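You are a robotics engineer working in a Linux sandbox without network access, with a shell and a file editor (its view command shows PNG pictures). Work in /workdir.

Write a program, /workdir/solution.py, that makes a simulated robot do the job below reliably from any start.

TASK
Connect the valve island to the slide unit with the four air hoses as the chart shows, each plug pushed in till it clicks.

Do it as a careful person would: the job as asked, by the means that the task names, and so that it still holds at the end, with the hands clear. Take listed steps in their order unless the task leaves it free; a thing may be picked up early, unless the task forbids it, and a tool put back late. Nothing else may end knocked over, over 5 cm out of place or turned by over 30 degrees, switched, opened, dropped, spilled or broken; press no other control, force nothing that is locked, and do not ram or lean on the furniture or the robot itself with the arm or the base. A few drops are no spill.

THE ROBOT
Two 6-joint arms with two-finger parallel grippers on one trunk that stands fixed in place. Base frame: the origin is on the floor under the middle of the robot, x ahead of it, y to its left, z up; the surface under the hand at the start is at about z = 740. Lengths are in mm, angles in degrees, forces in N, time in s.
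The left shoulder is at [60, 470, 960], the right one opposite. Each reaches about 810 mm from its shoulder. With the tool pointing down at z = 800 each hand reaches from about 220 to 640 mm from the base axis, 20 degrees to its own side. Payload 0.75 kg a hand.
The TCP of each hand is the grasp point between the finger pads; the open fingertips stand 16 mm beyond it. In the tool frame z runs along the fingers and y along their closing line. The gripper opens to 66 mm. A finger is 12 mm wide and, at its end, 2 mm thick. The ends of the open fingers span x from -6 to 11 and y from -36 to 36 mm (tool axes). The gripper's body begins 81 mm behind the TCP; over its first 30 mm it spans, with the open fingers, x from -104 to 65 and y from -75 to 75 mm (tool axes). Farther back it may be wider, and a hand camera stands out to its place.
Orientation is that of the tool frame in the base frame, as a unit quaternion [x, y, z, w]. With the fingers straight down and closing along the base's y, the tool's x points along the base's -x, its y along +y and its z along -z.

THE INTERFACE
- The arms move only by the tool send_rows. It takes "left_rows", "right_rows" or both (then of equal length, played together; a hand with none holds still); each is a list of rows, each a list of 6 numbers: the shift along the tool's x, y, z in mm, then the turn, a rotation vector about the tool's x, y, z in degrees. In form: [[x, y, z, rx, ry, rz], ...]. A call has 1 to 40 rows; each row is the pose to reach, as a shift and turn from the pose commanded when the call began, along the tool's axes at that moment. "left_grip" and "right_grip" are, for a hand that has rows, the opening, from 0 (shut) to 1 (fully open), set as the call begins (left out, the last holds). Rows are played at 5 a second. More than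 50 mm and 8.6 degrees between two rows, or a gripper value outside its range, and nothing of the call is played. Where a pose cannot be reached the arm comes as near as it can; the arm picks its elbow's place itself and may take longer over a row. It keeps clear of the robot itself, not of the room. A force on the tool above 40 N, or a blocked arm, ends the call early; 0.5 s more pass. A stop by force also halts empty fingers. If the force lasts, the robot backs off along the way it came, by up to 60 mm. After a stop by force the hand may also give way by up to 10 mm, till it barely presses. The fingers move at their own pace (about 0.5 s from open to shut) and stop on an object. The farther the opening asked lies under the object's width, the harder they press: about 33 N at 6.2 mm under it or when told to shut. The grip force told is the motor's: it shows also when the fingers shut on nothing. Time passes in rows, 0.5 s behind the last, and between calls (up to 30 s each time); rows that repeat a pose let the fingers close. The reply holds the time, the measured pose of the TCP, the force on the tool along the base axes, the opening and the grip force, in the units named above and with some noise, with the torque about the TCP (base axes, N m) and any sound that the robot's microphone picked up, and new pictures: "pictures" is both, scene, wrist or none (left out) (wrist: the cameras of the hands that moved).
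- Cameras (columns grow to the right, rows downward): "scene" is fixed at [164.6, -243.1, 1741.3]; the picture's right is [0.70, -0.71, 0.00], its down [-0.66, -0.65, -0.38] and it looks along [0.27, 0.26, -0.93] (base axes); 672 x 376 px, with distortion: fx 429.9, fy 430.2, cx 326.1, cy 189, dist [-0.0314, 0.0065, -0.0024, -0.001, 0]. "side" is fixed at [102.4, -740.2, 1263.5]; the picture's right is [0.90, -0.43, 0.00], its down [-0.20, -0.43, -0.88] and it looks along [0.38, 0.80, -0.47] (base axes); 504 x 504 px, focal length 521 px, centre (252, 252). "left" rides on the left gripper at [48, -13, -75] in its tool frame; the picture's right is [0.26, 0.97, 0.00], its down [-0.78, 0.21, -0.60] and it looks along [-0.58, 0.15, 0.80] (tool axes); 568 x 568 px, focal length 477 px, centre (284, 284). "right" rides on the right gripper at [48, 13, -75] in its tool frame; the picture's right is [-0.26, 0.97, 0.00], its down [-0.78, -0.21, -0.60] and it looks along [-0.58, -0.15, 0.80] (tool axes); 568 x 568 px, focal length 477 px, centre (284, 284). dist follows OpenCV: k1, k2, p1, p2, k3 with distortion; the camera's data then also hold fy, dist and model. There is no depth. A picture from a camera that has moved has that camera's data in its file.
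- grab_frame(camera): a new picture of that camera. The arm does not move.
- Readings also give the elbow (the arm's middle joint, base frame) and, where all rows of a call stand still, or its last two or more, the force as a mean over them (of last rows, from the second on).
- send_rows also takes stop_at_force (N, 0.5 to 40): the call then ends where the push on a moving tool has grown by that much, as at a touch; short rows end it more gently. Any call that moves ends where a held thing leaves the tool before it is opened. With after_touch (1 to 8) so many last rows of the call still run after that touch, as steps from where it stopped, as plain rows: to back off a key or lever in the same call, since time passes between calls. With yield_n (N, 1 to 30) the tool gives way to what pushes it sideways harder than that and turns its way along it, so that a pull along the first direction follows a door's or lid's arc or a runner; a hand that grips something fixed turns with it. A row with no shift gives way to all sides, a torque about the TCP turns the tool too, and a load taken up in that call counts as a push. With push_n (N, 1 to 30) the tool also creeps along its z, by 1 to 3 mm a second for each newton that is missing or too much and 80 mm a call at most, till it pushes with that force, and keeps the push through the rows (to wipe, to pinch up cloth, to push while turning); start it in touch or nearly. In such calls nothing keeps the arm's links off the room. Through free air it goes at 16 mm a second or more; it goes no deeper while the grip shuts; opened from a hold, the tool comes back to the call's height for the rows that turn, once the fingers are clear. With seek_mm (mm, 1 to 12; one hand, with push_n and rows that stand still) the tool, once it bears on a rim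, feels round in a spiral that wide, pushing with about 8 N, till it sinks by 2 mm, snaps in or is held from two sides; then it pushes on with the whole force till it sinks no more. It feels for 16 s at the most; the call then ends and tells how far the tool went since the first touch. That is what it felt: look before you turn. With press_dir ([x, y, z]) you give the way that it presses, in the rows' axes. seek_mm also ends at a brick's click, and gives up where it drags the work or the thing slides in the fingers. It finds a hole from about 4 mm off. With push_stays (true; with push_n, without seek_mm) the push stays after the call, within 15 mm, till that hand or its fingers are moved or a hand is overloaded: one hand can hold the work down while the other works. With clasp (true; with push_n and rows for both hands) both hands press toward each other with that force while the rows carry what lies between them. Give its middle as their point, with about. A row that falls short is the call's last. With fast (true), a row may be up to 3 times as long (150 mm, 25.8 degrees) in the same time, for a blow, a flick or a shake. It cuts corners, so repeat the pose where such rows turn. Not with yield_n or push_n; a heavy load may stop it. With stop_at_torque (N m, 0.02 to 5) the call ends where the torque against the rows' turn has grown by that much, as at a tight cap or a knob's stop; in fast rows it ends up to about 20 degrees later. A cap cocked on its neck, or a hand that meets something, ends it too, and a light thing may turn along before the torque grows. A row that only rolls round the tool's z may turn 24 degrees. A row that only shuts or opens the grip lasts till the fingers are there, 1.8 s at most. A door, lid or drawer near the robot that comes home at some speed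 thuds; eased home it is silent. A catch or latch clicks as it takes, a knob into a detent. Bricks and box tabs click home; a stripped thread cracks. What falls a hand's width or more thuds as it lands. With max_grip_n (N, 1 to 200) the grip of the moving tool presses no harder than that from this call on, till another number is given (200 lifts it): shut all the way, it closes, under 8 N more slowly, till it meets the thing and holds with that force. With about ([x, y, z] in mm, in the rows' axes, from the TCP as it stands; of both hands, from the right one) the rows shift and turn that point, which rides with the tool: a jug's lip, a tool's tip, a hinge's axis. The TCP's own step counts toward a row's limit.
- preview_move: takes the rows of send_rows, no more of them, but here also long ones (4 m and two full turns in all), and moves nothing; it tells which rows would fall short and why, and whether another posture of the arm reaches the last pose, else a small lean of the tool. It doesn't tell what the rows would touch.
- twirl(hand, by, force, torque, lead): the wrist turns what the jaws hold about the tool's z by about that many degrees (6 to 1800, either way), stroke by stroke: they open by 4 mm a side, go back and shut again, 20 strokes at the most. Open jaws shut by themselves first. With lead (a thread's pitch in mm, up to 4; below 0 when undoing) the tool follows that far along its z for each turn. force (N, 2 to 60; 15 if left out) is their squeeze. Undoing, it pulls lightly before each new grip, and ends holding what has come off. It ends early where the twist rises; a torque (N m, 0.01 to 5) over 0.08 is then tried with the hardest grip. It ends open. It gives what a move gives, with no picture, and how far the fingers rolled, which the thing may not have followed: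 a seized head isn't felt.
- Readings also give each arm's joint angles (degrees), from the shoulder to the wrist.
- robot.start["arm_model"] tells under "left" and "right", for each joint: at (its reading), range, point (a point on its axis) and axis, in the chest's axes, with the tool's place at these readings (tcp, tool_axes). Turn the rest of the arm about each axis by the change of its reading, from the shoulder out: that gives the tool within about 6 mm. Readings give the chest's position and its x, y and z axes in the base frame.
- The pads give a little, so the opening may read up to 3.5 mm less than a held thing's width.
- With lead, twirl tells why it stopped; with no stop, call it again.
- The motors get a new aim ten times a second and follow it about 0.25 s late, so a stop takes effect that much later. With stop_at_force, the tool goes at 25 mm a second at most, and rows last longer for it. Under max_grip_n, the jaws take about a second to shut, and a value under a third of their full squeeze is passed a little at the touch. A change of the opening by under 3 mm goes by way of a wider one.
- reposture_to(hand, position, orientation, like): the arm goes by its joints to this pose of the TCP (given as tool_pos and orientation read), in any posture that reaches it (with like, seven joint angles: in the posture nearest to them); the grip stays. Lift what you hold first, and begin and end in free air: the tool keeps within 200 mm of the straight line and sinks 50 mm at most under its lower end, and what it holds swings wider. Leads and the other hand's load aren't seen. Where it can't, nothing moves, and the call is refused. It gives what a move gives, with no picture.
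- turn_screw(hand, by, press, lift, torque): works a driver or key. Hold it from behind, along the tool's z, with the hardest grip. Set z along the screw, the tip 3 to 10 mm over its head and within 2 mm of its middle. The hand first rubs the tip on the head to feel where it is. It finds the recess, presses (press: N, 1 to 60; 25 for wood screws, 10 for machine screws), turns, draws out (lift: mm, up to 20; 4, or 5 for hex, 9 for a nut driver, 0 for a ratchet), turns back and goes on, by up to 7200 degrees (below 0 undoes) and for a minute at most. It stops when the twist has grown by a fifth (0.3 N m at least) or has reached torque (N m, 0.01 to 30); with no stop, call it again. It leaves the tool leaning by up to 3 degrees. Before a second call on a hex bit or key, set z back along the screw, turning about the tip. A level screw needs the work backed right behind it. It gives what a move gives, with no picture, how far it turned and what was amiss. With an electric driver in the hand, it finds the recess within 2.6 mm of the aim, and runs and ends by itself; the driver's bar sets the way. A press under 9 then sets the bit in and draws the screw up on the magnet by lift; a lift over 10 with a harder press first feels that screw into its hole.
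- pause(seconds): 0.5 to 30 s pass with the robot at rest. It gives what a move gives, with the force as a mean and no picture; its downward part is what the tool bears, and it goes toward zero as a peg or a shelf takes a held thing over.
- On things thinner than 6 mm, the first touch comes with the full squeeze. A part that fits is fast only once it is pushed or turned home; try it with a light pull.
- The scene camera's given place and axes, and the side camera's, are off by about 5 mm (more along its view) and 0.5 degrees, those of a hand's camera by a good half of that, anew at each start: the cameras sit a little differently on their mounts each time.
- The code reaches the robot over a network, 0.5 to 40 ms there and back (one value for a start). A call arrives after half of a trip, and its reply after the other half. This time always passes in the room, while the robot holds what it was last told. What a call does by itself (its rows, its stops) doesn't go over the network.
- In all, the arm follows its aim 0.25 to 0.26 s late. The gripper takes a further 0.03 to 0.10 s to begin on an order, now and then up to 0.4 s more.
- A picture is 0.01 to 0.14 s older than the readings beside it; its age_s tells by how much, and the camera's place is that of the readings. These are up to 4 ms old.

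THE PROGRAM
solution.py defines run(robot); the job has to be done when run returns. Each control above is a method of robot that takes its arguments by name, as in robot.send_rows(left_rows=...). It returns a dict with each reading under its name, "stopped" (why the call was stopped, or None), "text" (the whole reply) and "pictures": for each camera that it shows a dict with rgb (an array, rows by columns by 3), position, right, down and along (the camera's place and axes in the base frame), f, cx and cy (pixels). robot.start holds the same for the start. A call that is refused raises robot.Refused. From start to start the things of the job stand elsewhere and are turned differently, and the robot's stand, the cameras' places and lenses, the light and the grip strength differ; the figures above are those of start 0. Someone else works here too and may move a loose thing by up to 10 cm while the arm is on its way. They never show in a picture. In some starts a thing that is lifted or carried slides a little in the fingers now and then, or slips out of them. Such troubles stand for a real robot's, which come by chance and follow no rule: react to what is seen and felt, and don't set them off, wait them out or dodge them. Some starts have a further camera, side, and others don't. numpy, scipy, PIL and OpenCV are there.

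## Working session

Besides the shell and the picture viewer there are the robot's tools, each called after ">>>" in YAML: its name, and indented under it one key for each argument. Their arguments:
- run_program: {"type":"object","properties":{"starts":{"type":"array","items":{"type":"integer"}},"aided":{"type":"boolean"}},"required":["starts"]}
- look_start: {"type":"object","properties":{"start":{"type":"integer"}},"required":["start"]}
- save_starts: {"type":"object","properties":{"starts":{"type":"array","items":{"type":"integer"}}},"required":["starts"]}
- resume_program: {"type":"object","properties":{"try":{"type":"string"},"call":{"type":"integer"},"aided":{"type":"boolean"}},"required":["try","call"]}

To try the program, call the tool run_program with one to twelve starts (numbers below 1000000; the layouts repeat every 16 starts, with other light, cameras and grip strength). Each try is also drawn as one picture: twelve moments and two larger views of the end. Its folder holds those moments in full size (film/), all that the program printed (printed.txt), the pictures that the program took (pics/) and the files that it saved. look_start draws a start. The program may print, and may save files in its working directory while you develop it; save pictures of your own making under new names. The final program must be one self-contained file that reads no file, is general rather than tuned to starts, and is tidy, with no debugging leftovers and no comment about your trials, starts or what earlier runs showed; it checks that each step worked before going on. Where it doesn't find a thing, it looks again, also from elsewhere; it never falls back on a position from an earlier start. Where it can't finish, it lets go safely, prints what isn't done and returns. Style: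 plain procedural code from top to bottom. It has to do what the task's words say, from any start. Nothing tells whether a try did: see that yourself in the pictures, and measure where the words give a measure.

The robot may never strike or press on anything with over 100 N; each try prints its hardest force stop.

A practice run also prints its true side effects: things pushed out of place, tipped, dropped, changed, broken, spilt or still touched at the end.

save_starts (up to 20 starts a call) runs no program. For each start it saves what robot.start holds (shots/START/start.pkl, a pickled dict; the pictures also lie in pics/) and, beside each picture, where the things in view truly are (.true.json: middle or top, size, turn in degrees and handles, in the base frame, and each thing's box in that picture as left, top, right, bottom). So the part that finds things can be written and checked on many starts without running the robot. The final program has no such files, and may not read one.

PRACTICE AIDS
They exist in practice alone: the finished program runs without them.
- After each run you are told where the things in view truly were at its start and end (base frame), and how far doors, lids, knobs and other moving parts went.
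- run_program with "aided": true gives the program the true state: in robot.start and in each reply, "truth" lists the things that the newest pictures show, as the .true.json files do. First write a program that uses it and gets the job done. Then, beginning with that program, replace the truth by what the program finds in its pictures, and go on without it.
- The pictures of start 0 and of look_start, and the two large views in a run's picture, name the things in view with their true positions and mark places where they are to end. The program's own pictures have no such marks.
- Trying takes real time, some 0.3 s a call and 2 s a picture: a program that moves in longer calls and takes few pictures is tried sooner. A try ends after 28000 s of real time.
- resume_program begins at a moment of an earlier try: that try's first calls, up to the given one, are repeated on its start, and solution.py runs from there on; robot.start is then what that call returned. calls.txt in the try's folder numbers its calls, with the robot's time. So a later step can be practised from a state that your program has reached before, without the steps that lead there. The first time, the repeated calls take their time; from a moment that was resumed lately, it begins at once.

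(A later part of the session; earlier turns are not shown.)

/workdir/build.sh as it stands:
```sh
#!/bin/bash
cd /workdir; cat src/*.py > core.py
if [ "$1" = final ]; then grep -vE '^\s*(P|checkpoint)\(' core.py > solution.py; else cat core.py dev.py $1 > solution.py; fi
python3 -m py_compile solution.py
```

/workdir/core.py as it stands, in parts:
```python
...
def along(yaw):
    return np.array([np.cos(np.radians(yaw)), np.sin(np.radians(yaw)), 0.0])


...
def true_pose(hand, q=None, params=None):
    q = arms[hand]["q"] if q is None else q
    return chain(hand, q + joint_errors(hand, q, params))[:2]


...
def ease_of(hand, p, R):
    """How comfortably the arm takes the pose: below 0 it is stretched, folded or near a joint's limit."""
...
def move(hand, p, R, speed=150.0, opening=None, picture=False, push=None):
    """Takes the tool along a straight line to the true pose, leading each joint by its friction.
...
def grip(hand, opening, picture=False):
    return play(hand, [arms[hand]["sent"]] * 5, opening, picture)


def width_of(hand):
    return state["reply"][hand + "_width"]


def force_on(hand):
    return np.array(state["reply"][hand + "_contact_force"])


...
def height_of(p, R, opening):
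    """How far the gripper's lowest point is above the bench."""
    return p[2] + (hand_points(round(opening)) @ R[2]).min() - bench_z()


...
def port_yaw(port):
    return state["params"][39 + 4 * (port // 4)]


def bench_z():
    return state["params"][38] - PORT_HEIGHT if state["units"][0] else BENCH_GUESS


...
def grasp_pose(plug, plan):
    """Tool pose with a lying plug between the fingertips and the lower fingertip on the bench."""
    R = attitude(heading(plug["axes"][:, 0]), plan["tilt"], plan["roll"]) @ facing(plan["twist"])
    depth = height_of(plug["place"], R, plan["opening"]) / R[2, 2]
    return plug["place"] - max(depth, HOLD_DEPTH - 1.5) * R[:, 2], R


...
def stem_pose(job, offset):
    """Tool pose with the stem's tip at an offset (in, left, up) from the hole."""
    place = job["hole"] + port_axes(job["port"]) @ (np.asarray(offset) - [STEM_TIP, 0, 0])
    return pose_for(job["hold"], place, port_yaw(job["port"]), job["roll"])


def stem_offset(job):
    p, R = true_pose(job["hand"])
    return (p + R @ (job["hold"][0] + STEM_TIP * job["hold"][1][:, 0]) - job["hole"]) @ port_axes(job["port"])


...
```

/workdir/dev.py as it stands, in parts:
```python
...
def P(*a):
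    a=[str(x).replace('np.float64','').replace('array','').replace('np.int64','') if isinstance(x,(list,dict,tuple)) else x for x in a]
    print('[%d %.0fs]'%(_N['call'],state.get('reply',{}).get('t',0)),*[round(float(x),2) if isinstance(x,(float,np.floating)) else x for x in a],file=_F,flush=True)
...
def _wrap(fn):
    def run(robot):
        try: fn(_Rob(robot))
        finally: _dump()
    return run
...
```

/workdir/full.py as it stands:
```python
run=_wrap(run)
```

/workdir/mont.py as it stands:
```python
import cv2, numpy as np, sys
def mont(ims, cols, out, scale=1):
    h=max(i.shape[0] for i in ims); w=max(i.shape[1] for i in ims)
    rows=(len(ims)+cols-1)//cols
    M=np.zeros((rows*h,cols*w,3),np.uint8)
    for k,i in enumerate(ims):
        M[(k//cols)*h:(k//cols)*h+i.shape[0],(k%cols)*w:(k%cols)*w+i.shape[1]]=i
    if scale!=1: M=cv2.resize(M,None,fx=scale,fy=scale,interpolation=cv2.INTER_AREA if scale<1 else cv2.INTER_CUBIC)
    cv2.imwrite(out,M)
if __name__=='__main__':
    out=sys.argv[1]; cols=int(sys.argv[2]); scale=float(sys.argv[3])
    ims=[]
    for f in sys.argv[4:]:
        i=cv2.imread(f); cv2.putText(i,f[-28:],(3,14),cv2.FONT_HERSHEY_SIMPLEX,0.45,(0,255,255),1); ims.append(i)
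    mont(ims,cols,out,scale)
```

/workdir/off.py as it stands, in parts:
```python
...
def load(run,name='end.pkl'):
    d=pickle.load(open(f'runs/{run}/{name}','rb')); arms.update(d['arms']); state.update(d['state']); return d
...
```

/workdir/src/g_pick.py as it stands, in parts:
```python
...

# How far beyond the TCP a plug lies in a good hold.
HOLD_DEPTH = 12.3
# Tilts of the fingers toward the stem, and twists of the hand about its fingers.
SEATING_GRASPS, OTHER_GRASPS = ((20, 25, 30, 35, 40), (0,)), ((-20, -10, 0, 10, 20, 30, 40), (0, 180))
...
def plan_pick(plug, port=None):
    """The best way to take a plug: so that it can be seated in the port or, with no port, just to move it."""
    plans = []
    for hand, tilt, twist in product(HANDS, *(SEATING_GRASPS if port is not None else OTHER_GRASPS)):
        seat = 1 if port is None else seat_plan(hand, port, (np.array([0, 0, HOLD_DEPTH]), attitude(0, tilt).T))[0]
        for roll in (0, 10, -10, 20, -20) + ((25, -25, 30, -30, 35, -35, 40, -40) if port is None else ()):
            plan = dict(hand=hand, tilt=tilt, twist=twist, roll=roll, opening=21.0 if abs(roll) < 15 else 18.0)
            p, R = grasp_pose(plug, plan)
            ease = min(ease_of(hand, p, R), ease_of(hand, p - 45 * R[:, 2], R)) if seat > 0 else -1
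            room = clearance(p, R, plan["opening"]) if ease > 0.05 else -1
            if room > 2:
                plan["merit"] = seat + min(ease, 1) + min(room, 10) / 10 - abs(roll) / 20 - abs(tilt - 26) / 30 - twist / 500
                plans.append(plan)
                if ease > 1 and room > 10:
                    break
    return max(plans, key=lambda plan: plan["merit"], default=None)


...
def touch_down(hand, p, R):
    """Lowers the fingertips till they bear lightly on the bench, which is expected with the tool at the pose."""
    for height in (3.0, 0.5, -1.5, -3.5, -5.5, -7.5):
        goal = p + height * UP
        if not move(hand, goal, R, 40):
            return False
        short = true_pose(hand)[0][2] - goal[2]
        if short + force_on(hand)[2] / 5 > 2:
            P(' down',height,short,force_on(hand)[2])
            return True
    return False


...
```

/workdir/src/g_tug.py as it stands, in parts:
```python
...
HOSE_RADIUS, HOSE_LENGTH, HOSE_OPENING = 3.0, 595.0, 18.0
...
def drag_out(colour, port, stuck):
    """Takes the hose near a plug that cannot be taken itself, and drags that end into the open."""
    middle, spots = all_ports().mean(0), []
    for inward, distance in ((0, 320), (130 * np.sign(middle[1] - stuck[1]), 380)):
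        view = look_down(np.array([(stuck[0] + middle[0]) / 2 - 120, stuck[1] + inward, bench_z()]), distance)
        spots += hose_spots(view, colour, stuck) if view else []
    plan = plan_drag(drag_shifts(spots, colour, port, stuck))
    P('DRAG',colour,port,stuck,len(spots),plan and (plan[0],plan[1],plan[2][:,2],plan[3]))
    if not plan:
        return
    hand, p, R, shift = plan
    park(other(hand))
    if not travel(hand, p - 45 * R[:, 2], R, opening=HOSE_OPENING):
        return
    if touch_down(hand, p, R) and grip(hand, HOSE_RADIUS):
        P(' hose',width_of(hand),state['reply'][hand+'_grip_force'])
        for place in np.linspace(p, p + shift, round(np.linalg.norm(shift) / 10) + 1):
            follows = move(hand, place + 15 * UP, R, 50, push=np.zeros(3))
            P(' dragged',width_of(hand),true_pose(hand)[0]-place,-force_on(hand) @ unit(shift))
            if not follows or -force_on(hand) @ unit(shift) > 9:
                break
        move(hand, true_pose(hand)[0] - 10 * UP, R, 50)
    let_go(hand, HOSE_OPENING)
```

```bash
cd /workdir && sed -n '/^\[199 /,/^\[318 /p' runs/023_start91/out.txt | grep -vE "dragged|CHECKPOINT|push|peck| hold" | cut -c1-170; python3 - <<'E'
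from off import *
d=load('023_start91')
for m in d['moves']:
    h=m[0]; p,R=true_pose(h,m[2])
    if h=='left' and abs(R[2,2])<0.65 and p[2]<790: print(h,p,true_pose(h,m[4])[0]-p,m[8][:3],'h %.1f'%height_of(*true_pose(h,m[4]),18))
E
ls runs/023_start91/snap | grep -E "^0(19[0-9]|2|30).*png" | tr '\n' ' '
```

```text
[199 515s] locate blue [499.57 103.3  745.  ] 0199_l [(([545.48,  30.41, 745.  ]), 31, False)]
[199 515s] PLAN blue 0 False {'hand': 'left', 'tilt': 40, 'twist': 180, 'roll': -40, 'opening': 18.0, 'merit': (-0.39925954359065896)}
[200 522s] hover 0200_l [-1.08 -0.24 -0.09] 6.4 [-3.58 -1.1  -1.85] 0.79
[201 523s] hover 0201_l [ 0.22  0.08 -0.02] 6.37 [1.07 0.43 0.47] 0.89
[207 534s] no touch 5.66
[209 542s] locate blue [544.62  30.25 744.89] 0209_l [(([545.14,  29.96, 745.  ]), 31, False)]
[209 542s] PLAN blue 0 False {'hand': 'left', 'tilt': 40, 'twist': 180, 'roll': -40, 'opening': 18.0, 'merit': (-0.37670801976920076)}
[210 549s] hover 0210_l [-0.24 -0.19 -0.07] 6.41 [-5.17 -2.14 -1.55] 0.84
[211 551s] hover 0211_l [-0.06  0.07 -0.04] 6.37 [0.63 0.32 0.45] 0.92
[217 562s] no touch 5.29
[219 570s] locate blue [544.83  29.84 744.89] 0219_l [(([545.19,  30.14, 745.  ]), 31, False)]
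[219 570s] PLAN blue 0 False {'hand': 'left', 'tilt': 40, 'twist': 180, 'roll': -40, 'opening': 18.0, 'merit': (-0.4205536369439118)}
[221 575s] DRAG blue 0 [545.19  30.14 745.  ] 38 ('right', ([500.87,  12.11, 756.11]), ([ 0.44,  0.23, -0.87]), ([-138.56,   80.  ,    0.  ]))
[224 586s]  down 3.0 2.01 1.7
[225 593s]  hose 3.3 0.4
[234 615s] locate blue [545.19  30.14 745.  ] 0234_l [(([544.87,  32.8 , 745.01]), 31, False)]
[234 615s] PLAN blue 0 False {'hand': 'left', 'tilt': 40, 'twist': 180, 'roll': -40, 'opening': 18.0, 'merit': (-0.20190112680573735)}
[235 621s] hover 0235_l [-0.46 -0.11 -0.08] 6.41 [-6.95 -3.3  -1.65] 0.79
[236 623s] hover 0236_l [ 0.7  -0.41 -0.02] 6.39 [1.68 0.95 0.36] 0.92
[242 634s] no touch 6.5
[244 642s] locate blue [545.11  32.29 744.91] 0244_l [(([545.07,  32.66, 745.  ]), 31, False)]
[244 642s] PLAN blue 0 False {'hand': 'left', 'tilt': 40, 'twist': 180, 'roll': -40, 'opening': 18.0, 'merit': (-0.24507315832409438)}
[245 649s] hover 0245_l [-0.89 -0.16 -0.07] 6.41 [-4.98 -2.41 -1.33] 0.79
[246 650s] hover 0246_l [ 0.7   0.05 -0.01] 6.4 [0.61 0.3  0.27] 0.89
[252 661s]  down -7.5 1.92 1.7
[252 661s] landed [ 0.21 -0.82 -5.58] height -6.04
[254 665s] gripped 0.0 [ 1.33  0.35 34.5 ]
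[258 679s] locate blue [ 531.97 -481.33  745.01] 0258_r [(([ 532.45, -481.51,  745.01]), -87, False)]
[258 679s] PLAN blue 7 True {'hand': 'right', 'tilt': 25, 'twist': 0, 'roll': 0, 'opening': 21.0, 'merit': (4.907360007632894)}
[259 684s] hover 0259_r [ 0.55  1.43 -0.17] 6.32 [ 1.29 -4.79 -0.06] 1.0
[260 686s] hover 0260_r [ 0.35 -0.02 -0.09] 6.22 [-0.62 -0.18  0.16] 0.97
[264 693s]  down -3.5 2.84 3.5
[264 693s] landed [ 1.5   0.05 -0.66] height -0.71
[266 697s] gripped 13.7 [-0.39 -1.46 12.62]
[270 711s]  hole 7 None roll 30.0
[281 730s] TEXT ['heard: snap']
[283 736s]  relaxed [14.    0.27 -1.21] [5.6 1.6 0.9]
[283 736s] SEATED 7 right attempt 0 met [ 0.19 -0.67]
[287 748s] locate blue [544.88  32.54 744.92] 0287_l [(([541.47,  41.44, 745.  ]), 35, False)]
[287 748s] PLAN blue 0 False {'hand': 'left', 'tilt': 30, 'twist': 0, 'roll': -35, 'opening': 18.0, 'merit': (0.5766678959082445)}
[289 753s] DRAG blue 0 [541.47  41.44 745.  ] 32 ('right', ([494.12,  12.92, 756.11]), ([ 0.38,  0.32, -0.87]), ([-103.92,   60.  ,    0.  ]))
[293 766s]  down 0.5 3.14 2.3
[294 768s]  hose 3.1 0.5
[302 788s] locate blue [541.47  41.44 745.  ] 0302_l [(([536.73,  43.87, 744.99]), 39, False)]
[302 788s] PLAN blue 0 False {'hand': 'left', 'tilt': 30, 'twist': 0, 'roll': -35, 'opening': 18.0, 'merit': (0.8706772289862692)}
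[303 794s] hover 0303_l [-0.57 -0.46 -0.17] 6.3 [-2.59 -1.64 -0.77] 1.0
[304 796s] hover 0304_l [-0.2  0.1 -0.2] 6.11 [-0.25 -0.06 -0.11] 1.0
[307 801s]  down -1.5 2.03 5.4
[307 801s] landed [ 0.3  -0.53  0.53] height 0.53
[309 805s] gripped 12.0 [-0.65  1.3  19.55]
[310 808s] put down [428.06  46.05 745.02] 39.85 1
[315 822s] locate blue [428.15  46.3  745.02] 0315_l [(([425.71,  56.72, 745.  ]), 71, False)]
[315 822s] PLAN blue 0 True {'hand': 'left', 'tilt': 20, 'twist': 0, 'roll': -10, 'opening': 21.0, 'merit': (4.136701113187865)}
[316 827s] hover 0316_l [-0.15 -0.47 -0.17] 6.31 [-2.01 -4.39  0.19] 1.0
[317 829s] hover 0317_l [ 0.16  0.09 -0.09] 6.22 [ 0.37 -0.07 -0.06] 0.97
[320 834s]  down -1.5 2.77 -1.2
[320 834s] landed [ 1.72 -0.91  1.27] height 1.22
[322 838s] gripped 12.6 [-1.42  2.48 14.04]
[325 848s]  hole 0 [-0.    0.21  0.3 ] roll -20.0
[334 863s] TEXT ['heard: snap']
[336 868s]  relaxed [12.39 -0.62 -0.23] [ 0.7 -0.5 -1.3]
[336 868s] SEATED 0 left attempt 0 met [-0.3 -0.1]
[339 875s]  seen 0339_l 0 gap -0.1 0.95
[339 875s]  seen 0339_l 1 gap -1.5 0.95
[339 875s]  seen 0339_l 2 gap -1.24 0.95
[339 875s]  seen 0339_l 3 gap 0.01 0.88
[341 883s]  seen 0341_r 4 gap 0.38 0.92
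[341 883s]  seen 0341_r 5 gap 0.68 1.0
[341 883s]  seen 0341_r 6 gap -0.09 0.92
[341 883s]  seen 0341_r 7 gap 0.61 1.0
[341 883s] CHECK {} {}
[342 887s] END {4: 'red', 3: 'green', 6: 'yellow', 5: 'green', 2: 'red', 1: 'yellow', 7: 'blue', 0: 'blue'}
left [499.15  36.85 778.06] [ 0.79  1.01 -1.68] [-2.8  2.6  1.9] h 10.4
left [515.33  34.32 769.32] [-1.04  0.59 -0.82] [-1.8  2.6  1.1] h 2.3
left [515.33  34.32 766.82] [-0.56  0.3  -0.02] [-0.8  2.5  0.7] h 0.8
left [515.33  34.32 764.82] [-0.19 -0.17  0.37] [-0.6  1.   1. ] h -1.3
left [515.33  34.32 762.82] [-0.08  0.01 -0.16] [-1.8  1.3  0.9] h -3.8
left [515.33  34.32 760.82] [ 0.32 -0.75 -0.07] [-1.6  2.2  1.8] h -5.4
left [515.33  34.32 758.82] [ 0.38 -0.48  0.15] [ 0.4 -0.1  1.5] h -7.2
left [479.65  38.84 785.43] [0.78 0.37 0.1 ] [ 2.4 -3.1 -2. ] h 19.0
left [499.68  36.54 778.06] [-0.75  0.42  0.94] [-0.9  2.7  2. ] h 12.3
left [515.55  33.98 769.32] [-0.43 -1.11  0.5 ] [-1.4  2.9  2.1] h 3.8
left [515.55  33.98 766.82] [ 0.62  0.54 -0.73] [-1.6  3.4  2.1] h -0.4
left [515.55  33.98 764.82] [-0.49  0.45 -0.59] [-0.6 -1.7  0.2] h -2.0
left [515.55  33.98 762.82] [-0.14  0.14  0.14] [-1.3  2.6  1.2] h -3.6
left [515.55  33.98 760.82] [ 0.01  0.14 -0.1 ] [-1.5  3.1  1.2] h -5.8
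left [515.55  33.98 758.82] [ 0.13 -0.52  0.07] [-1.6  2.6  1.3] h -7.1
left [479.7   38.51 785.45] [-0.92  0.53 -0.31] [ 1.2 -3.1 -3.4] h 19.1
left [499.14  39.12 778.06] [ 0.95 -0.6   0.37] [-1.8  0.3  1. ] h 11.9
left [515.82  36.24 769.32] [ 0.07 -0.67 -0.91] [-1.8  2.8  1.3] h 2.2
left [515.82  36.24 766.82] [-0.23 -0.47  0.85] [ 0.4 -0.6  1.8] h 1.4
left [515.82  36.24 764.82] [1.76 0.69 0.86] [-1.3  1.8  0.4] h -1.0
left [515.82  36.24 762.82] [ 1.22  0.9  -0.04] [-1.1  1.9  1.5] h -3.8
left [515.82  36.24 760.82] [ 0.16  0.03 -0.18] [-1.6  2.4  2.2] h -5.8
left [515.82  36.24 758.82] [ 0.02 -0.01  1.04] [-1.1  1.5  1.7] h -6.9
left [479.64  41.21 786.13] [-0.68  0.32 -0.72] [ 0.7 -2.3 -2.3] h 18.7
left [498.84  38.34 778.06] [ 1.45 -0.23  0.65] [-2.5  1.9  1.7] h 11.9
left [515.57  36.18 769.32] [ 0.49  0.11 -0.24] [-2.   2.9  1.8] h 2.7
left [515.57  36.18 766.82] [0.21 0.06 0.98] [-0.7  2.3  1.3] h 1.1
left [515.57  36.18 764.82] [ 0.74 -0.7   1.02] [-0.8  1.1  1.5] h -0.6
left [515.57  36.18 762.82] [-0.09  0.62 -2.57] [0.4 0.8 0.8] h -5.7
left [515.57  36.18 760.82] [-0.64  0.26 -0.67] [ 1.2 -2.2 -1.7] h -6.1
left [515.57  36.18 758.82] [ 0.21 -0.82  1.92] [-1.3  2.   1.7] h -6.0
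left [515.78  35.36 758.07] [ 0.61 -0.84  0.87] [-0.8  1.8  0.6] h -7.9
left [479.79  38.69 784.61] [ 0.14  0.94 -1.88] [ 1.6 -2.2 -2.1] h 16.6
0199_l.png 0200_l.png 0201_l.png 0209_l.png 0210_l.png 0211_l.png 0219_l.png 0220_l.png 0221_l.png 0234_l.png 0235_l.png 0236_l.png 0244_l.png 0245_l.png 0246_l.png 0258_r.png 0259_r.png 0260_r.png 0266_r.png 0269_r.png 0270_r.png 0287_l.png 0288_l.png 0289_l.png 0302_l.png 0303_l.png 0304_l.png 0309_l.png 
```

```bash
cd /workdir && python3 - <<'E'
from off import *
d=load('023_start91')
pl=dict(place=np.array([400,0,bench_z()+6.5]),axes=np.eye(3))
for tw in (0,180):
  for tilt in (-20,-10,0,10,20,30,40):
    o=[]
    for roll in (0,10,20,25,30,35,40):
        p,R=grasp_pose(pl,dict(tilt=tilt,roll=roll,twist=tw,opening=21 if roll<15 else 18)); o.append((pl['place']-p)@R[:,2])
    print(tw,tilt,np.array(o))
E
cat runs/0{18,19,2[0-9]}_*/out.txt | grep -E "PLAN|gripped| down" | awk '/PLAN/{p=$0} /gripped/{ if (p ~ /roll.: -?(2|3|4)[0-9]/) {match(p,/tilt.*opening/); print substr(p,RSTART,RLENGTH-9), $0}}' | cut -c1-110; cat runs/0{18,19,23}_*/out.txt | grep -E "  down" | awk '{print $4}' | sort | uniq -c
```

```text
0 -20 [10.8  12.11 13.69 14.62 15.56 16.54 17.58]
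0 -10 [10.8  11.76 13.27 14.15 15.06 15.99 16.99]
0 0 [10.8  11.3  12.79 13.66 14.55 15.47 16.44]
0 10 [10.8  12.65 14.15 15.04 15.94 16.87 17.87]
0 20 [11.69 13.93 15.51 16.44 17.38 18.36 19.4 ]
0 30 [12.81 15.24 16.95 17.96 18.99 20.05 21.18]
0 40 [13.93 16.67 18.61 19.75 20.91 22.11 30.43]
180 -20 [11.69 13.93 15.51 16.44 17.38 18.36 19.4 ]
180 -10 [10.8  12.65 14.15 15.04 15.94 16.87 17.87]
180 0 [10.8  11.3  12.79 13.66 14.55 15.47 16.44]
180 10 [10.8  11.76 13.27 14.15 15.06 15.99 16.99]
180 20 [10.8  12.11 13.69 14.62 15.56 16.54 17.58]
180 30 [10.8  12.36 14.07 15.07 16.1  17.16 19.22]
180 40 [10.8  12.48 14.41 15.57 18.9  22.7  36.31]
tilt': 30, 'twist': 0, 'roll': 20, [75 215s] gripped 12.0 [-0.48 -1.01 16.37]
tilt': 25, 'twist': 0, 'roll': 20, [65 200s] gripped 12.1 [ 0.63 -0.44 15.96]
tilt': 30, 'twist': 0, 'roll': -20, [44 153s] gripped 11.8 [ 1.43  1.06 16.78]
tilt': 35, 'twist': 0, 'roll': -20, [43 157s] gripped 12.2 [ 0.26  1.04 16.97]
tilt': 35, 'twist': 0, 'roll': -20, [43 160s] gripped 11.9 [ 2.78 -0.49 18.39]
tilt': 20, 'twist': 180, 'roll': 30, [109 316s] gripped 12.0 [ 0.4   1.21 14.87]
tilt': 30, 'twist': 180, 'roll': 30, [43 158s] gripped 11.4 [ 0.93  0.6  15.88]
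tilt': 20, 'twist': 0, 'roll': 20, [85 258s] gripped 11.8 [-0.73  0.82 16.22]
tilt': 25, 'twist': 0, 'roll': 20, [112 318s] gripped 12.0 [-0.34  0.77 16.91]
tilt': 25, 'twist': 0, 'roll': -20, [164 439s] gripped 11.9 [-0.56  1.79 15.15]
tilt': 25, 'twist': 0, 'roll': -20, [142 409s] gripped 11.9 [ 0.56  2.48 15.55]
tilt': 10, 'twist': 0, 'roll': -40, [186 502s] gripped 11.8 [ 1.61  0.72 17.06]
tilt': -10, 'twist': 0, 'roll': 35, [227 606s] gripped 11.5 [ 0.35 -0.78 15.54]
tilt': 30, 'twist': 0, 'roll': 25, [42 150s] gripped 11.8 [ 0.09 -1.1  17.36]
tilt': 20, 'twist': 0, 'roll': -30, [40 151s] gripped 11.6 [-0.36  0.94 18.81]
tilt': 25, 'twist': 0, 'roll': 20, [87 265s] gripped 12.2 [-0.61 -1.38 15.73]
tilt': 20, 'twist': 180, 'roll': 25, [42 146s] gripped 12.0 [ 0.9   2.12 14.06]
tilt': 10, 'twist': 0, 'roll': 25, [142 376s] gripped 12.0 [-0.36  0.55 14.93]
tilt': 25, 'twist': 0, 'roll': -20, [180 463s] gripped 11.9 [ 0.7   0.22 16.29]
tilt': 30, 'twist': 0, 'roll': -20, [224 578s] gripped 11.4 [-3.31  3.23 17.74]
tilt': 0, 'twist': 0, 'roll': 35, [203 537s] gripped 11.9 [-0.46 -0.15 15.62]
tilt': 30, 'twist': 0, 'roll': -20, [240 630s] gripped 0.0 [ 7.67  2.21 20.87]
tilt': 20, 'twist': 0, 'roll': -30, [263 704s] gripped 13.5 [ 2.14  0.87 16.29]
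tilt': 20, 'twist': 0, 'roll': -30, [304 809s] gripped 11.9 [ 1.12 -0.12 17.21]
tilt': 30, 'twist': 0, 'roll': 20, [68 203s] gripped 12.1 [-0.6  -1.8  16.87]
tilt': 25, 'twist': 0, 'roll': 20, [66 204s] gripped 11.8 [-1.1  -1.24 16.76]
tilt': 35, 'twist': 0, 'roll': -20, [46 167s] gripped 11.7 [ 3.56  0.84 16.87]
tilt': 30, 'twist': 0, 'roll': -20, [44 155s] gripped 11.8 [ 1.5   1.16 16.06]
tilt': 20, 'twist': 180, 'roll': 30, [111 309s] gripped 11.8 [ 0.45  2.25 14.65]
tilt': 30, 'twist': 180, 'roll': 30, [215 552s] gripped 11.9 [-0.9   1.19 14.25]
tilt': 30, 'twist': 0, 'roll': 25, [41 147s] gripped 11.9 [-0.53 -1.43 17.16]
tilt': 40, 'twist': 180, 'roll': -40, [254 665s] gripped 0.0 [ 1.33  0.35 34.5 ]
tilt': 30, 'twist': 0, 'roll': -35, [309 805s] gripped 12.0 [-0.65  1.3  19.55]
    144 -1.5
     43 -3.5
      1 -7.5
     20 0.5
      6 3.0
```

```bash
cd /workdir && python3 - <<'E'
def sub(f,a,b):
    s=open('/workdir/src/'+f).read(); assert s.count(a)==1,(f,a,s.count(a)); open('/workdir/src/'+f,'w').write(s.replace(a,b))
sub('g_tug.py','and grip(hand, HOSE_RADIUS):','and grip(hand, 0) and width_of(hand) > 0.8:')
sub('g_pick.py','''# How far beyond the TCP a plug lies in a good hold.
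HOLD_DEPTH = 12.3
''','''# How far beyond the TCP a plug lies in a good hold, and in the slightest one that will do.
HOLD_DEPTH, MOST_DEPTH = 12.3, 20.5
''')
sub('g_pick.py','''            ease = min(ease_of(hand, p, R), ease_of(hand, p - 45 * R[:, 2], R)) if seat > 0 else -1
''','''            usable = seat > 0 and np.linalg.norm(plug["place"] - p) < MOST_DEPTH
            ease = min(ease_of(hand, p, R), ease_of(hand, p - 45 * R[:, 2], R)) if usable else -1
''')
sub('g_pick.py','if short + force_on(hand)[2] / 5 > 2:','if short + force_on(hand)[2] / 5 > 2 + max(height, 0):')
E
./build.sh full.py
```

```text
(no output)
```

>>> run_program:
  starts: [107,86,87,88,89,92,93,94,95]

```text
start 107: the program ran to its end; ended at 667 s after 262 calls; force stops 0; side effects: none; picture: runs/024_start107/film.png
truly, at the start (base frame, mm): blue air hose middle [520.0, -189.0, 743.0]; blue plug middle [506.0, 108.0, 746.0], turned -177.0 degrees; blue plug middle [536.0, -486.0, 746.0], turned -174.0 degrees; yellow air hose middle [369.0, -80.0, 743.0]; yellow plug middle [419.0, 213.0, 746.0], turned 167.0 degrees; yellow plug middle [321.0, -374.0, 746.0], turned 167.0 degrees; red air hose middle [500.0, -30.0, 743.0]; red plug middle [475.0, 265.0, 746.0], turned -178.0 degrees; red plug middle [550.0, -322.0, 746.0], turned -176.0 degrees; green air hose middle [441.0, -240.0, 743.0]; green plug middle [452.0, 57.0, 746.0], turned 174.0 degrees; green plug middle [430.0, -537.0, 746.0], turned 174.0 degrees
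truly, at the end (base frame, mm): blue air hose middle [464.0, -169.0, 753.0]; blue plug middle [567.0, 51.0, 780.0], turned 86.0 degrees; blue plug middle [567.0, -351.0, 780.0], turned -92.0 degrees; yellow air hose middle [430.0, -152.0, 757.0]; yellow plug middle [567.0, 7.0, 780.0], turned -89.0 degrees; yellow plug middle [567.0, -307.0, 780.0], turned -111.0 degrees; red air hose middle [480.0, -100.0, 755.0]; red plug middle [567.0, -37.0, 780.0], turned -69.0 degrees; red plug middle [567.0, -219.0, 780.0], turned -146.0 degrees; green air hose middle [418.0, -185.0, 756.0]; green plug middle [567.0, -81.0, 780.0], turned -77.0 degrees; green plug middle [567.0, -263.0, 780.0], turned -101.0 degrees

start 86: the program ran to its end; ended at 679 s after 265 calls; force stops 0; side effects: none; picture: runs/024_start86/film.png
truly, at the start (base frame, mm): blue air hose middle [403.0, -103.0, 743.0]; blue plug middle [405.0, 195.0, 746.0], turned 174.0 degrees; blue plug middle [402.0, -400.0, 746.0], turned 173.0 degrees; yellow air hose middle [354.0, -254.0, 744.0]; yellow plug middle [273.0, 30.0, 747.0], turned -66.0 degrees; yellow plug middle [415.0, -545.0, 746.0], turned 177.0 degrees; red air hose middle [380.0, -217.0, 743.0]; red plug middle [389.0, 79.0, 746.0], turned 171.0 degrees; red plug middle [360.0, -510.0, 746.0], turned -168.0 degrees; green air hose middle [299.0, -39.0, 743.0]; green plug middle [338.0, 256.0, 746.0], turned 173.0 degrees; green plug middle [261.0, -334.0, 746.0], turned 169.0 degrees
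truly, at the end (base frame, mm): blue air hose middle [366.0, -126.0, 755.0]; blue plug middle [467.0, 51.0, 780.0], turned -84.0 degrees; blue plug middle [467.0, -351.0, 780.0], turned -90.0 degrees; yellow air hose middle [336.0, -127.0, 755.0]; yellow plug middle [467.0, 7.0, 780.0], turned 88.0 degrees; yellow plug middle [467.0, -307.0, 780.0], turned 96.0 degrees; red air hose middle [346.0, -126.0, 756.0]; red plug middle [467.0, -37.0, 780.0], turned -17.0 degrees; red plug middle [467.0, -219.0, 780.0], turned -107.0 degrees; green air hose middle [317.0, -165.0, 756.0]; green plug middle [467.0, -81.0, 780.0], turned -89.0 degrees; green plug middle [467.0, -263.0, 780.0], turned 176.0 degrees

start 87: the program ran to its end; ended at 630 s after 252 calls; force stops 0; side effects: none; picture: runs/024_start87/film.png
truly, at the start (base frame, mm): blue air hose middle [373.0, -28.0, 743.0]; blue plug middle [393.0, 268.0, 746.0], turned 177.0 degrees; blue plug middle [352.0, -325.0, 746.0], turned 173.0 degrees; yellow air hose middle [323.0, -95.0, 743.0]; yellow plug middle [325.0, 202.0, 746.0], turned 175.0 degrees; yellow plug middle [321.0, -393.0, 746.0], turned 176.0 degrees; red air hose middle [534.0, -206.0, 743.0]; red plug middle [471.0, 85.0, 746.0], turned -178.0 degrees; red plug middle [602.0, -496.0, 746.0], turned -174.0 degrees; green air hose middle [382.0, -156.0, 743.0]; green plug middle [351.0, 137.0, 747.0], turned -73.0 degrees; green plug middle [386.0, -453.0, 746.0], turned 165.0 degrees
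truly, at the end (base frame, mm): blue air hose middle [449.0, -148.0, 758.0]; blue plug middle [567.0, 51.0, 780.0], turned -89.0 degrees; blue plug middle [567.0, -351.0, 780.0], turned -91.0 degrees; yellow air hose middle [429.0, -147.0, 759.0]; yellow plug middle [567.0, 7.0, 780.0], turned -88.0 degrees; yellow plug middle [567.0, -307.0, 780.0], turned -92.0 degrees; red air hose middle [422.0, -156.0, 754.0]; red plug middle [567.0, -37.0, 780.0], turned 89.0 degrees; red plug middle [567.0, -219.0, 780.0], turned -104.0 degrees; green air hose middle [420.0, -178.0, 755.0]; green plug middle [567.0, -81.0, 780.0], turned 88.0 degrees; green plug middle [567.0, -263.0, 780.0], turned 145.0 degrees

start 88: the program ran to its end; ended at 681 s after 277 calls; force stops 0; side effects: none; picture: runs/024_start88/film.png
truly, at the start (base frame, mm): blue air hose middle [388.0, 23.0, 743.0]; blue plug middle [332.0, 314.0, 746.0], turned -163.0 degrees; blue plug middle [447.0, -267.0, 746.0], turned -167.0 degrees; yellow air hose middle [254.0, -136.0, 743.0]; yellow plug middle [229.0, 160.0, 746.0], turned -179.0 degrees; yellow plug middle [280.0, -432.0, 746.0], turned -179.0 degrees; red air hose middle [402.0, -62.0, 743.0]; red plug middle [432.0, 233.0, 746.0], turned -179.0 degrees; red plug middle [369.0, -357.0, 746.0], turned 180.0 degrees; green air hose middle [267.0, 5.0, 743.0]; green plug middle [234.0, 301.0, 746.0], turned -178.0 degrees; green plug middle [301.0, -290.0, 746.0], turned -177.0 degrees; hose chart middle [734.0, -68.0, 873.0], turned -108.0 degrees
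truly, at the end (base frame, mm): blue air hose middle [350.0, -49.0, 754.0]; blue plug middle [467.0, 151.0, 780.0], turned -40.0 degrees; blue plug middle [467.0, -251.0, 780.0], turned -144.0 degrees; yellow air hose middle [329.0, -46.0, 757.0]; yellow plug middle [468.0, 107.0, 780.0], turned -90.0 degrees; yellow plug middle [467.0, -207.0, 779.0], turned -108.0 degrees; red air hose middle [319.0, -24.0, 757.0]; red plug middle [467.0, 63.0, 780.0], turned 89.0 degrees; red plug middle [467.0, -119.0, 780.0], turned -91.0 degrees; green air hose middle [317.0, -62.0, 756.0]; green plug middle [467.0, 19.0, 780.0], turned -90.0 degrees; green plug middle [467.0, -163.0, 780.0], turned -120.0 degrees

start 89: the program ran to its end; ended at 802 s after 316 calls; force stops 0; side effects: none; picture: runs/024_start89/film.png
truly, at the start (base frame, mm): blue air hose middle [353.0, -284.0, 743.0]; blue plug middle [346.0, 14.0, 746.0], turned 178.0 degrees; blue plug middle [361.0, -581.0, 746.0], turned 178.0 degrees; yellow air hose middle [284.0, -313.0, 743.0]; yellow plug middle [250.0, -17.0, 746.0], turned -177.0 degrees; yellow plug middle [318.0, -608.0, 746.0], turned -177.0 degrees; red air hose middle [334.0, -132.0, 743.0]; red plug middle [326.0, 165.0, 746.0], turned 178.0 degrees; red plug middle [343.0, -429.0, 746.0], turned 178.0 degrees; green air hose middle [384.0, -152.0, 743.0]; green plug middle [362.0, 145.0, 746.0], turned -180.0 degrees; green plug middle [406.0, -448.0, 746.0], turned -179.0 degrees
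truly, at the end (base frame, mm): blue air hose middle [349.0, -203.0, 757.0]; blue plug middle [467.0, 1.0, 780.0], turned -91.0 degrees; blue plug middle [467.0, -401.0, 780.0], turned -90.0 degrees; yellow air hose middle [329.0, -196.0, 757.0]; yellow plug middle [467.0, -43.0, 780.0], turned -90.0 degrees; yellow plug middle [467.0, -357.0, 780.0], turned -90.0 degrees; red air hose middle [317.0, -169.0, 759.0]; red plug middle [467.0, -87.0, 780.0], turned -91.0 degrees; red plug middle [467.0, -269.0, 780.0], turned -90.0 degrees; green air hose middle [318.0, -213.0, 756.0]; green plug middle [467.0, -131.0, 780.0], turned -90.0 degrees; green plug middle [467.0, -313.0, 780.0], turned -91.0 degrees

start 92: the program ran to its end; ended at 653 s after 262 calls; force stops 0; side effects: none; picture: runs/024_start92/film.png
truly, at the start (base frame, mm): blue air hose middle [420.0, -108.0, 743.0]; blue plug middle [483.0, 182.0, 746.0], turned 176.0 degrees; blue plug middle [361.0, -398.0, 746.0], turned 171.0 degrees; yellow air hose middle [272.0, -108.0, 743.0]; yellow plug middle [277.0, 190.0, 746.0], turned 175.0 degrees; yellow plug middle [269.0, -405.0, 746.0], turned 176.0 degrees; red air hose middle [456.0, -47.0, 743.0]; red plug middle [459.0, 250.0, 746.0], turned 175.0 degrees; red plug middle [469.0, -344.0, 746.0], turned -178.0 degrees; green air hose middle [447.0, -195.0, 743.0]; green plug middle [504.0, 93.0, 746.0], turned 180.0 degrees; green plug middle [393.0, -486.0, 746.0], turned 173.0 degrees; hose chart middle [767.0, -237.0, 873.0], turned -101.0 degrees
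truly, at the end (base frame, mm): blue air hose middle [400.0, -100.0, 756.0]; blue plug middle [517.0, 101.0, 780.0], turned -75.0 degrees; blue plug middle [517.0, -301.0, 780.0], turned -150.0 degrees; yellow air hose middle [380.0, -94.0, 757.0]; yellow plug middle [517.0, 57.0, 780.0], turned 89.0 degrees; yellow plug middle [517.0, -257.0, 779.0], turned -140.0 degrees; red air hose middle [375.0, -110.0, 754.0]; red plug middle [517.0, 13.0, 780.0], turned -89.0 degrees; red plug middle [517.0, -169.0, 780.0], turned 92.0 degrees; green air hose middle [447.0, -102.0, 754.0]; green plug middle [517.0, -31.0, 780.0], turned -88.0 degrees; green plug middle [517.0, -213.0, 780.0], turned -101.0 degrees

start 93: the program ran to its end; ended at 613 s after 241 calls; force stops 0; side effects: none; picture: runs/024_start93/film.png
truly, at the start (base frame, mm): blue air hose middle [387.0, -222.0, 743.0]; blue plug middle [359.0, 74.0, 746.0], turned -177.0 degrees; blue plug middle [415.0, -518.0, 746.0], turned -176.0 degrees; yellow air hose middle [324.0, -60.0, 743.0]; yellow plug middle [317.0, 234.0, 746.0], turned -180.0 degrees; yellow plug middle [243.0, -336.0, 746.0], turned 140.0 degrees; red air hose middle [479.0, -80.0, 743.0]; red plug middle [476.0, 218.0, 746.0], turned 177.0 degrees; red plug middle [482.0, -377.0, 746.0], turned 177.0 degrees; green air hose middle [426.0, -85.0, 743.0]; green plug middle [414.0, 212.0, 746.0], turned 178.0 degrees; green plug middle [439.0, -382.0, 746.0], turned 179.0 degrees
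truly, at the end (base frame, mm): blue air hose middle [399.0, -148.0, 761.0]; blue plug middle [517.0, 51.0, 780.0], turned -37.0 degrees; blue plug middle [517.0, -351.0, 780.0], turned -89.0 degrees; yellow air hose middle [380.0, -150.0, 757.0]; yellow plug middle [517.0, 7.0, 780.0], turned -89.0 degrees; yellow plug middle [517.0, -307.0, 780.0], turned -90.0 degrees; red air hose middle [368.0, -127.0, 754.0]; red plug middle [517.0, -37.0, 780.0], turned -89.0 degrees; red plug middle [517.0, -219.0, 780.0], turned 90.0 degrees; green air hose middle [369.0, -165.0, 755.0]; green plug middle [517.0, -81.0, 780.0], turned -89.0 degrees; green plug middle [517.0, -263.0, 780.0], turned -100.0 degrees

start 94: the program ran to its end; ended at 652 s after 267 calls; force stops 0; side effects: none; picture: runs/024_start94/film.png
truly, at the start (base frame, mm): blue air hose middle [315.0, -96.0, 744.0]; blue plug middle [331.0, 199.0, 746.0], turned -177.0 degrees; blue plug middle [308.0, -392.0, 746.0], turned 175.0 degrees; yellow air hose middle [231.0, -83.0, 743.0]; yellow plug middle [219.0, 214.0, 746.0], turned 178.0 degrees; yellow plug middle [243.0, -380.0, 746.0], turned 179.0 degrees; red air hose middle [325.0, -18.0, 743.0]; red plug middle [313.0, 275.0, 746.0], turned 162.0 degrees; red plug middle [352.0, -313.0, 746.0], turned -175.0 degrees; green air hose middle [316.0, 2.0, 743.0]; green plug middle [364.0, 290.0, 746.0], turned -178.0 degrees; green plug middle [276.0, -290.0, 746.0], turned 171.0 degrees; hose chart middle [675.0, -77.0, 873.0], turned -98.0 degrees
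truly, at the end (base frame, mm): blue air hose middle [349.0, -46.0, 758.0]; blue plug middle [467.0, 151.0, 780.0], turned -86.0 degrees; blue plug middle [467.0, -251.0, 780.0], turned -91.0 degrees; yellow air hose middle [329.0, -48.0, 760.0]; yellow plug middle [467.0, 107.0, 780.0], turned 79.0 degrees; yellow plug middle [467.0, -207.0, 780.0], turned -90.0 degrees; red air hose middle [320.0, -6.0, 755.0]; red plug middle [467.0, 63.0, 780.0], turned -90.0 degrees; red plug middle [467.0, -119.0, 780.0], turned -90.0 degrees; green air hose middle [319.0, -58.0, 754.0]; green plug middle [467.0, 19.0, 780.0], turned 72.0 degrees; green plug middle [467.0, -163.0, 780.0], turned -94.0 degrees

start 95: the program ran to its end; ended at 627 s after 252 calls; force stops 0; side effects: none; picture: runs/024_start95/film.png
truly, at the start (base frame, mm): blue air hose middle [431.0, 43.0, 743.0]; blue plug middle [421.0, 340.0, 746.0], turned 178.0 degrees; blue plug middle [441.0, -255.0, 746.0], turned 178.0 degrees; yellow air hose middle [315.0, 56.0, 743.0]; yellow plug middle [327.0, 353.0, 746.0], turned 174.0 degrees; yellow plug middle [309.0, -241.0, 746.0], turned 172.0 degrees; red air hose middle [452.0, -82.0, 743.0]; red plug middle [444.0, 215.0, 746.0], turned 178.0 degrees; red plug middle [461.0, -379.0, 746.0], turned 178.0 degrees; green air hose middle [325.0, -68.0, 743.0]; green plug middle [315.0, 229.0, 747.0], turned -87.0 degrees; green plug middle [327.0, -366.0, 746.0], turned -179.0 degrees
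truly, at the end (base frame, mm): blue air hose middle [407.0, -39.0, 757.0]; blue plug middle [518.0, 151.0, 780.0], turned -91.0 degrees; blue plug middle [517.0, -251.0, 780.0], turned -104.0 degrees; yellow air hose middle [380.0, -43.0, 757.0]; yellow plug middle [517.0, 107.0, 780.0], turned -12.0 degrees; yellow plug middle [517.0, -207.0, 780.0], turned -101.0 degrees; red air hose middle [380.0, 4.0, 755.0]; red plug middle [517.0, 63.0, 780.0], turned 89.0 degrees; red plug middle [517.0, -119.0, 780.0], turned 161.0 degrees; green air hose middle [372.0, -41.0, 758.0]; green plug middle [517.0, 19.0, 780.0], turned -92.0 degrees; green plug middle [517.0, -163.0, 780.0], turned -129.0 degrees
```

```bash
cd /workdir && python3 summ.py 024
```

```text
024_start107  |@34 r4 r t30 r25 RELOC PUT |@172 y1 l t30 r0 OK1 |[261 663s] CHECK {} {} |END@262 8
024_start86  |@220 b7 r t0 r0 RELOC PUT |[264 676s] CHECK {} {} |END@265 8
024_start87  |@216 b0 l t30 r0 OK1 |[251 627s] CHECK {} {} |END@252 8
024_start88  |@34 b7 r t30 r30 tw RELOC PUT |@47 b7 r t30 r0 OK2 |@194 r4 r t30 r0 OK1 |[276 678s] CHECK {} {} |END@277 8
024_start89  |@34 g5 r t25 r10 PUT |@61 g5 r t30 r0 PUT |@129 g3 l t30 r0 tw RELOC PUT |@172 r2 l t30 r0 OK1 |[315 799s] CHECK {} {} |END@316 8
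024_start92  |@35 g3 l t20 r-35 tw RELOC PUT |[261 650s] CHECK {} {} |END@262 8
024_start93  |@184 b0 l t25 r0 OK0 ? |[240 609s] CHECK {} {} |END@241 8
024_start94  |@60 g3 l t25 r0 OK1 |@144 y1 l t10 r25 RELOC PUT |[266 649s] CHECK {} {} |END@267 8
024_start95  |@215 g3 l t30 r0 OK1 |[251 623s] CHECK {} {} |END@252 8
```

```bash
cd /workdir && sed -n '/^\[34 /,/^\[100 /p' runs/024_start89/out.txt | grep -vE "dragged|CHECKPOINT|push|hover" | cut -c1-200 | head -50
```

```text
[34 137s] locate green [ 405.38 -444.87  749.  ] 0034_r [(([ 405.85, -444.69,  748.99]), -86, False)]
[34 137s] PLAN green 5 True {'hand': 'right', 'tilt': 25, 'twist': 0, 'roll': 10, 'opening': 21.0, 'merit': (3.9131548323249294)}
[40 152s]  down -3.5 2.83 13.1
[40 152s] landed [ 1.56  0.48 -0.67] height -0.7
[42 155s] gripped 13.4 [-0.3  -1.26 14.37]
[42 155s]  hold 0042_r [-1.9   0.42 15.38] tilt 25.18 tip [-24.52   0.15  26.01] w 13.4 change [ 1.87  0.42 -0.24 -9.61  0.19 -0.63] score 24.84
[44 163s]  hold 0044_r [-1.44  0.38 15.37] tilt 25.57 tip [-23.99   0.1   26.16] w 13.4 change [ -0.41   0.38  -0.19 -10.06   0.38  -0.66] score 25.48
[45 166s]  hold 0045_r [-1.35  0.32 15.1 ] tilt 25.31 tip [-23.95  -0.03  25.79] w 13.4 change [ -0.2    0.32   0.21 -10.89  -0.25  -0.81] score 24.86
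[45 166s]  hole 5 [-0.    0.26 -0.14] roll 0.0
[50 176s]  peck [0. 0.] [-2.67  0.29  0.  ] [-0.95  0.16 -1.75] [ 1.15  0.02 -2.55] [-3.8 -1.7  0.4]
[53 181s]  relaxed [ 4.18 -0.17 -2.87] [ 3.4  2.3 -3.5]
[55 185s]  hold 0055_r [-1.75  0.32 16.34] tilt 14.99 tip [-25.9    0.29  22.81] w 12.0 change [  0.9    0.32  -0.95  31.81 -10.32  -0.07] score 20.62
[55 185s]  hold 0055_r [-2.09  0.29 16.9 ] tilt 14.52 tip [-26.29   0.31  23.17] w 12.0 change [ 0.47  0.29 -0.45 31.93 -0.47  0.04] score 22.26
[56 189s] put down [ 366.42 -311.38  749.01] 0.35 1
[61 201s] locate green [ 367.08 -311.06  749.01] 0061_r [(([ 366.42, -321.7 ,  748.99]), -20, True)]
[61 201s] PLAN green 5 True {'hand': 'right', 'tilt': 30, 'twist': 0, 'roll': 0, 'opening': 21.0, 'merit': (4.440611582467011)}
[66 213s]  down -1.5 1.09 9.6
[66 213s] landed [ 0.59 -0.12 -0.41] height -0.43
[68 216s] gripped 13.6 [ 1.38 -0.75 12.98]
[68 216s]  hold 0068_r [-1.37  0.02 14.57] tilt 33.89 tip [-22.11  -0.48  28.51] w 13.6 change [ 3.17  0.02  0.04  0.53  3.23 -1.15] score 20.7
[69 219s] put down [ 331.42 -313.94  749.01] -20.74 1
[75 238s] locate yellow [247.93 -19.06 748.99] 0075_l [(([247.19, -18.94, 749.  ]), 97, False)]
[75 238s] PLAN yellow 1 True {'hand': 'right', 'tilt': 25, 'twist': 0, 'roll': 10, 'opening': 21.0, 'merit': (4.915280939155684)}
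[82 257s]  down -3.5 2.76 9.4
[82 257s] landed [ 1.41  0.58 -0.74] height -0.72
[84 260s] gripped 12.2 [ 1.14  2.05 15.14]
[84 260s]  hold 0084_r [-2.2   0.29 16.96] tilt 24.59 tip [-24.93   0.4   27.36] w 12.2 change [ 3.8   0.29 -0.18 31.31 -1.22  0.26] score 24.43
[86 269s]  hold 0086_r [-1.71  0.25 16.8 ] tilt 25.03 tip [-24.36   0.43  27.38] w 12.2 change [-0.51  0.25 -0.06 34.69  0.45  0.41] score 23.97
[87 272s]  hold 0087_r [-1.79  0.2  16.89] tilt 25.04 tip [-24.44   0.29  27.47] w 12.2 change [ 0.11  0.2  -0.04 35.19  0.    0.2 ] score 23.55
[87 272s]  hole 1 [-0.    0.09 -0.  ] roll 0.0
[93 284s]  peck [0. 0.] [-1.78 -0.88 -0.66] [ 1.01  0.01 -0.11] [ 2.89 -0.43 -0.67] [-3.9 -4.4  0.5]
[98 290s] TEXT ['heard: snap']
[100 296s]  relaxed [13.83 -0.39 -0.32] [-0.7  1.7 -1.6]
```

```bash
cd /workdir && cat > exp12.py <<'E'
_push=push_home; _try=try_hole; _faults={}
def try_hole(job,aim):
    if _faults.get(job['port']) in ('drop','fake'):
        kind=_faults.pop(job['port']); P('FAULT',kind,job['port']); grip(job['hand'],20)
        if kind=='fake': _faults['fake']=1; return True,np.zeros(2)
        return False,np.zeros(2)
    return _try(job,aim)
def push_home(job):
    if _faults.pop('fake',0): return True
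    if _faults.get(job['port']) in ('half','lost'):
        kind=_faults.pop(job['port']); P('FAULT',kind,job['port'])
        move(job['hand'],*stem_pose(job,np.r_[6.5,stem_offset(job)[1:]]),20,push=3*along(port_yaw(job['port'])))
        move(job['hand'],*stem_pose(job,stem_offset(job)),20,push=np.zeros(3))
        if kind=='lost': grip(job['hand'],20)
        return kind=='half'
    return _push(job)
def _exp(robot):
    _faults.update({2:'drop',4:'half',6:'fake',1:'lost'})
    _run(robot)
_run=run
run=_wrap(_exp)
E
./build.sh exp12.py
```

```text
(no output)
```

>>> run_program:
  starts: [82,87]
  aided: true

```text
start 82: the program ran to its end; ended at 1062 s after 409 calls; force stops 0; side effects: none; picture: runs/025_start82/film.png
truly, at the start (base frame, mm): blue air hose middle [429.0, -75.0, 743.0]; blue plug middle [486.0, 217.0, 746.0], turned 159.0 degrees; blue plug middle [373.0, -367.0, 746.0], turned 160.0 degrees; yellow air hose middle [290.0, -91.0, 743.0]; yellow plug middle [317.0, 206.0, 746.0], turned 171.0 degrees; yellow plug middle [264.0, -387.0, 746.0], turned 171.0 degrees; red air hose middle [419.0, -218.0, 743.0]; red plug middle [501.0, 66.0, 746.0], turned 149.0 degrees; red plug middle [372.0, -511.0, 746.0], turned 168.0 degrees; green air hose middle [347.0, -216.0, 743.0]; green plug middle [387.0, 79.0, 746.0], turned 168.0 degrees; green plug middle [308.0, -511.0, 746.0], turned 169.0 degrees
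truly, at the end (base frame, mm): blue air hose middle [407.0, -185.0, 753.0]; blue plug middle [517.0, 1.0, 780.0], turned 70.0 degrees; blue plug middle [517.0, -401.0, 780.0], turned -91.0 degrees; yellow air hose middle [384.0, -190.0, 755.0]; yellow plug middle [517.0, -43.0, 780.0], turned 88.0 degrees; yellow plug middle [517.0, -357.0, 780.0], turned -91.0 degrees; red air hose middle [369.0, -189.0, 754.0]; red plug middle [517.0, -87.0, 780.0], turned 13.0 degrees; red plug middle [517.0, -269.0, 780.0], turned -152.0 degrees; green air hose middle [368.0, -218.0, 754.0]; green plug middle [517.0, -131.0, 780.0], turned 64.0 degrees; green plug middle [517.0, -313.0, 780.0], turned 142.0 degrees

start 87: the program ran to its end; ended at 1653 s after 632 calls; force stops 1, the hardest at 40 N; side effects: none; picture: runs/025_start87/film.png
truly, at the start (base frame, mm): blue air hose middle [373.0, -28.0, 743.0]; blue plug middle [393.0, 268.0, 746.0], turned 177.0 degrees; blue plug middle [352.0, -325.0, 746.0], turned 173.0 degrees; yellow air hose middle [323.0, -95.0, 743.0]; yellow plug middle [325.0, 202.0, 746.0], turned 175.0 degrees; yellow plug middle [321.0, -393.0, 746.0], turned 176.0 degrees; red air hose middle [534.0, -206.0, 743.0]; red plug middle [471.0, 85.0, 746.0], turned -178.0 degrees; red plug middle [602.0, -496.0, 746.0], turned -174.0 degrees; green air hose middle [382.0, -156.0, 743.0]; green plug middle [351.0, 137.0, 747.0], turned -73.0 degrees; green plug middle [386.0, -453.0, 746.0], turned 165.0 degrees
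truly, at the end (base frame, mm): blue air hose middle [456.0, -138.0, 756.0]; blue plug middle [567.0, 51.0, 780.0], turned -85.0 degrees; blue plug middle [567.0, -351.0, 780.0], turned -91.0 degrees; yellow air hose middle [430.0, -162.0, 759.0]; yellow plug middle [567.0, 7.0, 780.0], turned -89.0 degrees; yellow plug middle [567.0, -307.0, 780.0], turned -90.0 degrees; red air hose middle [422.0, -157.0, 754.0]; red plug middle [567.0, -37.0, 780.0], turned 85.0 degrees; red plug middle [567.0, -219.0, 779.0], turned 161.0 degrees; green air hose middle [421.0, -178.0, 754.0]; green plug middle [567.0, -81.0, 780.0], turned 89.0 degrees; green plug middle [567.0, -263.0, 780.0], turned -91.0 degrees
```

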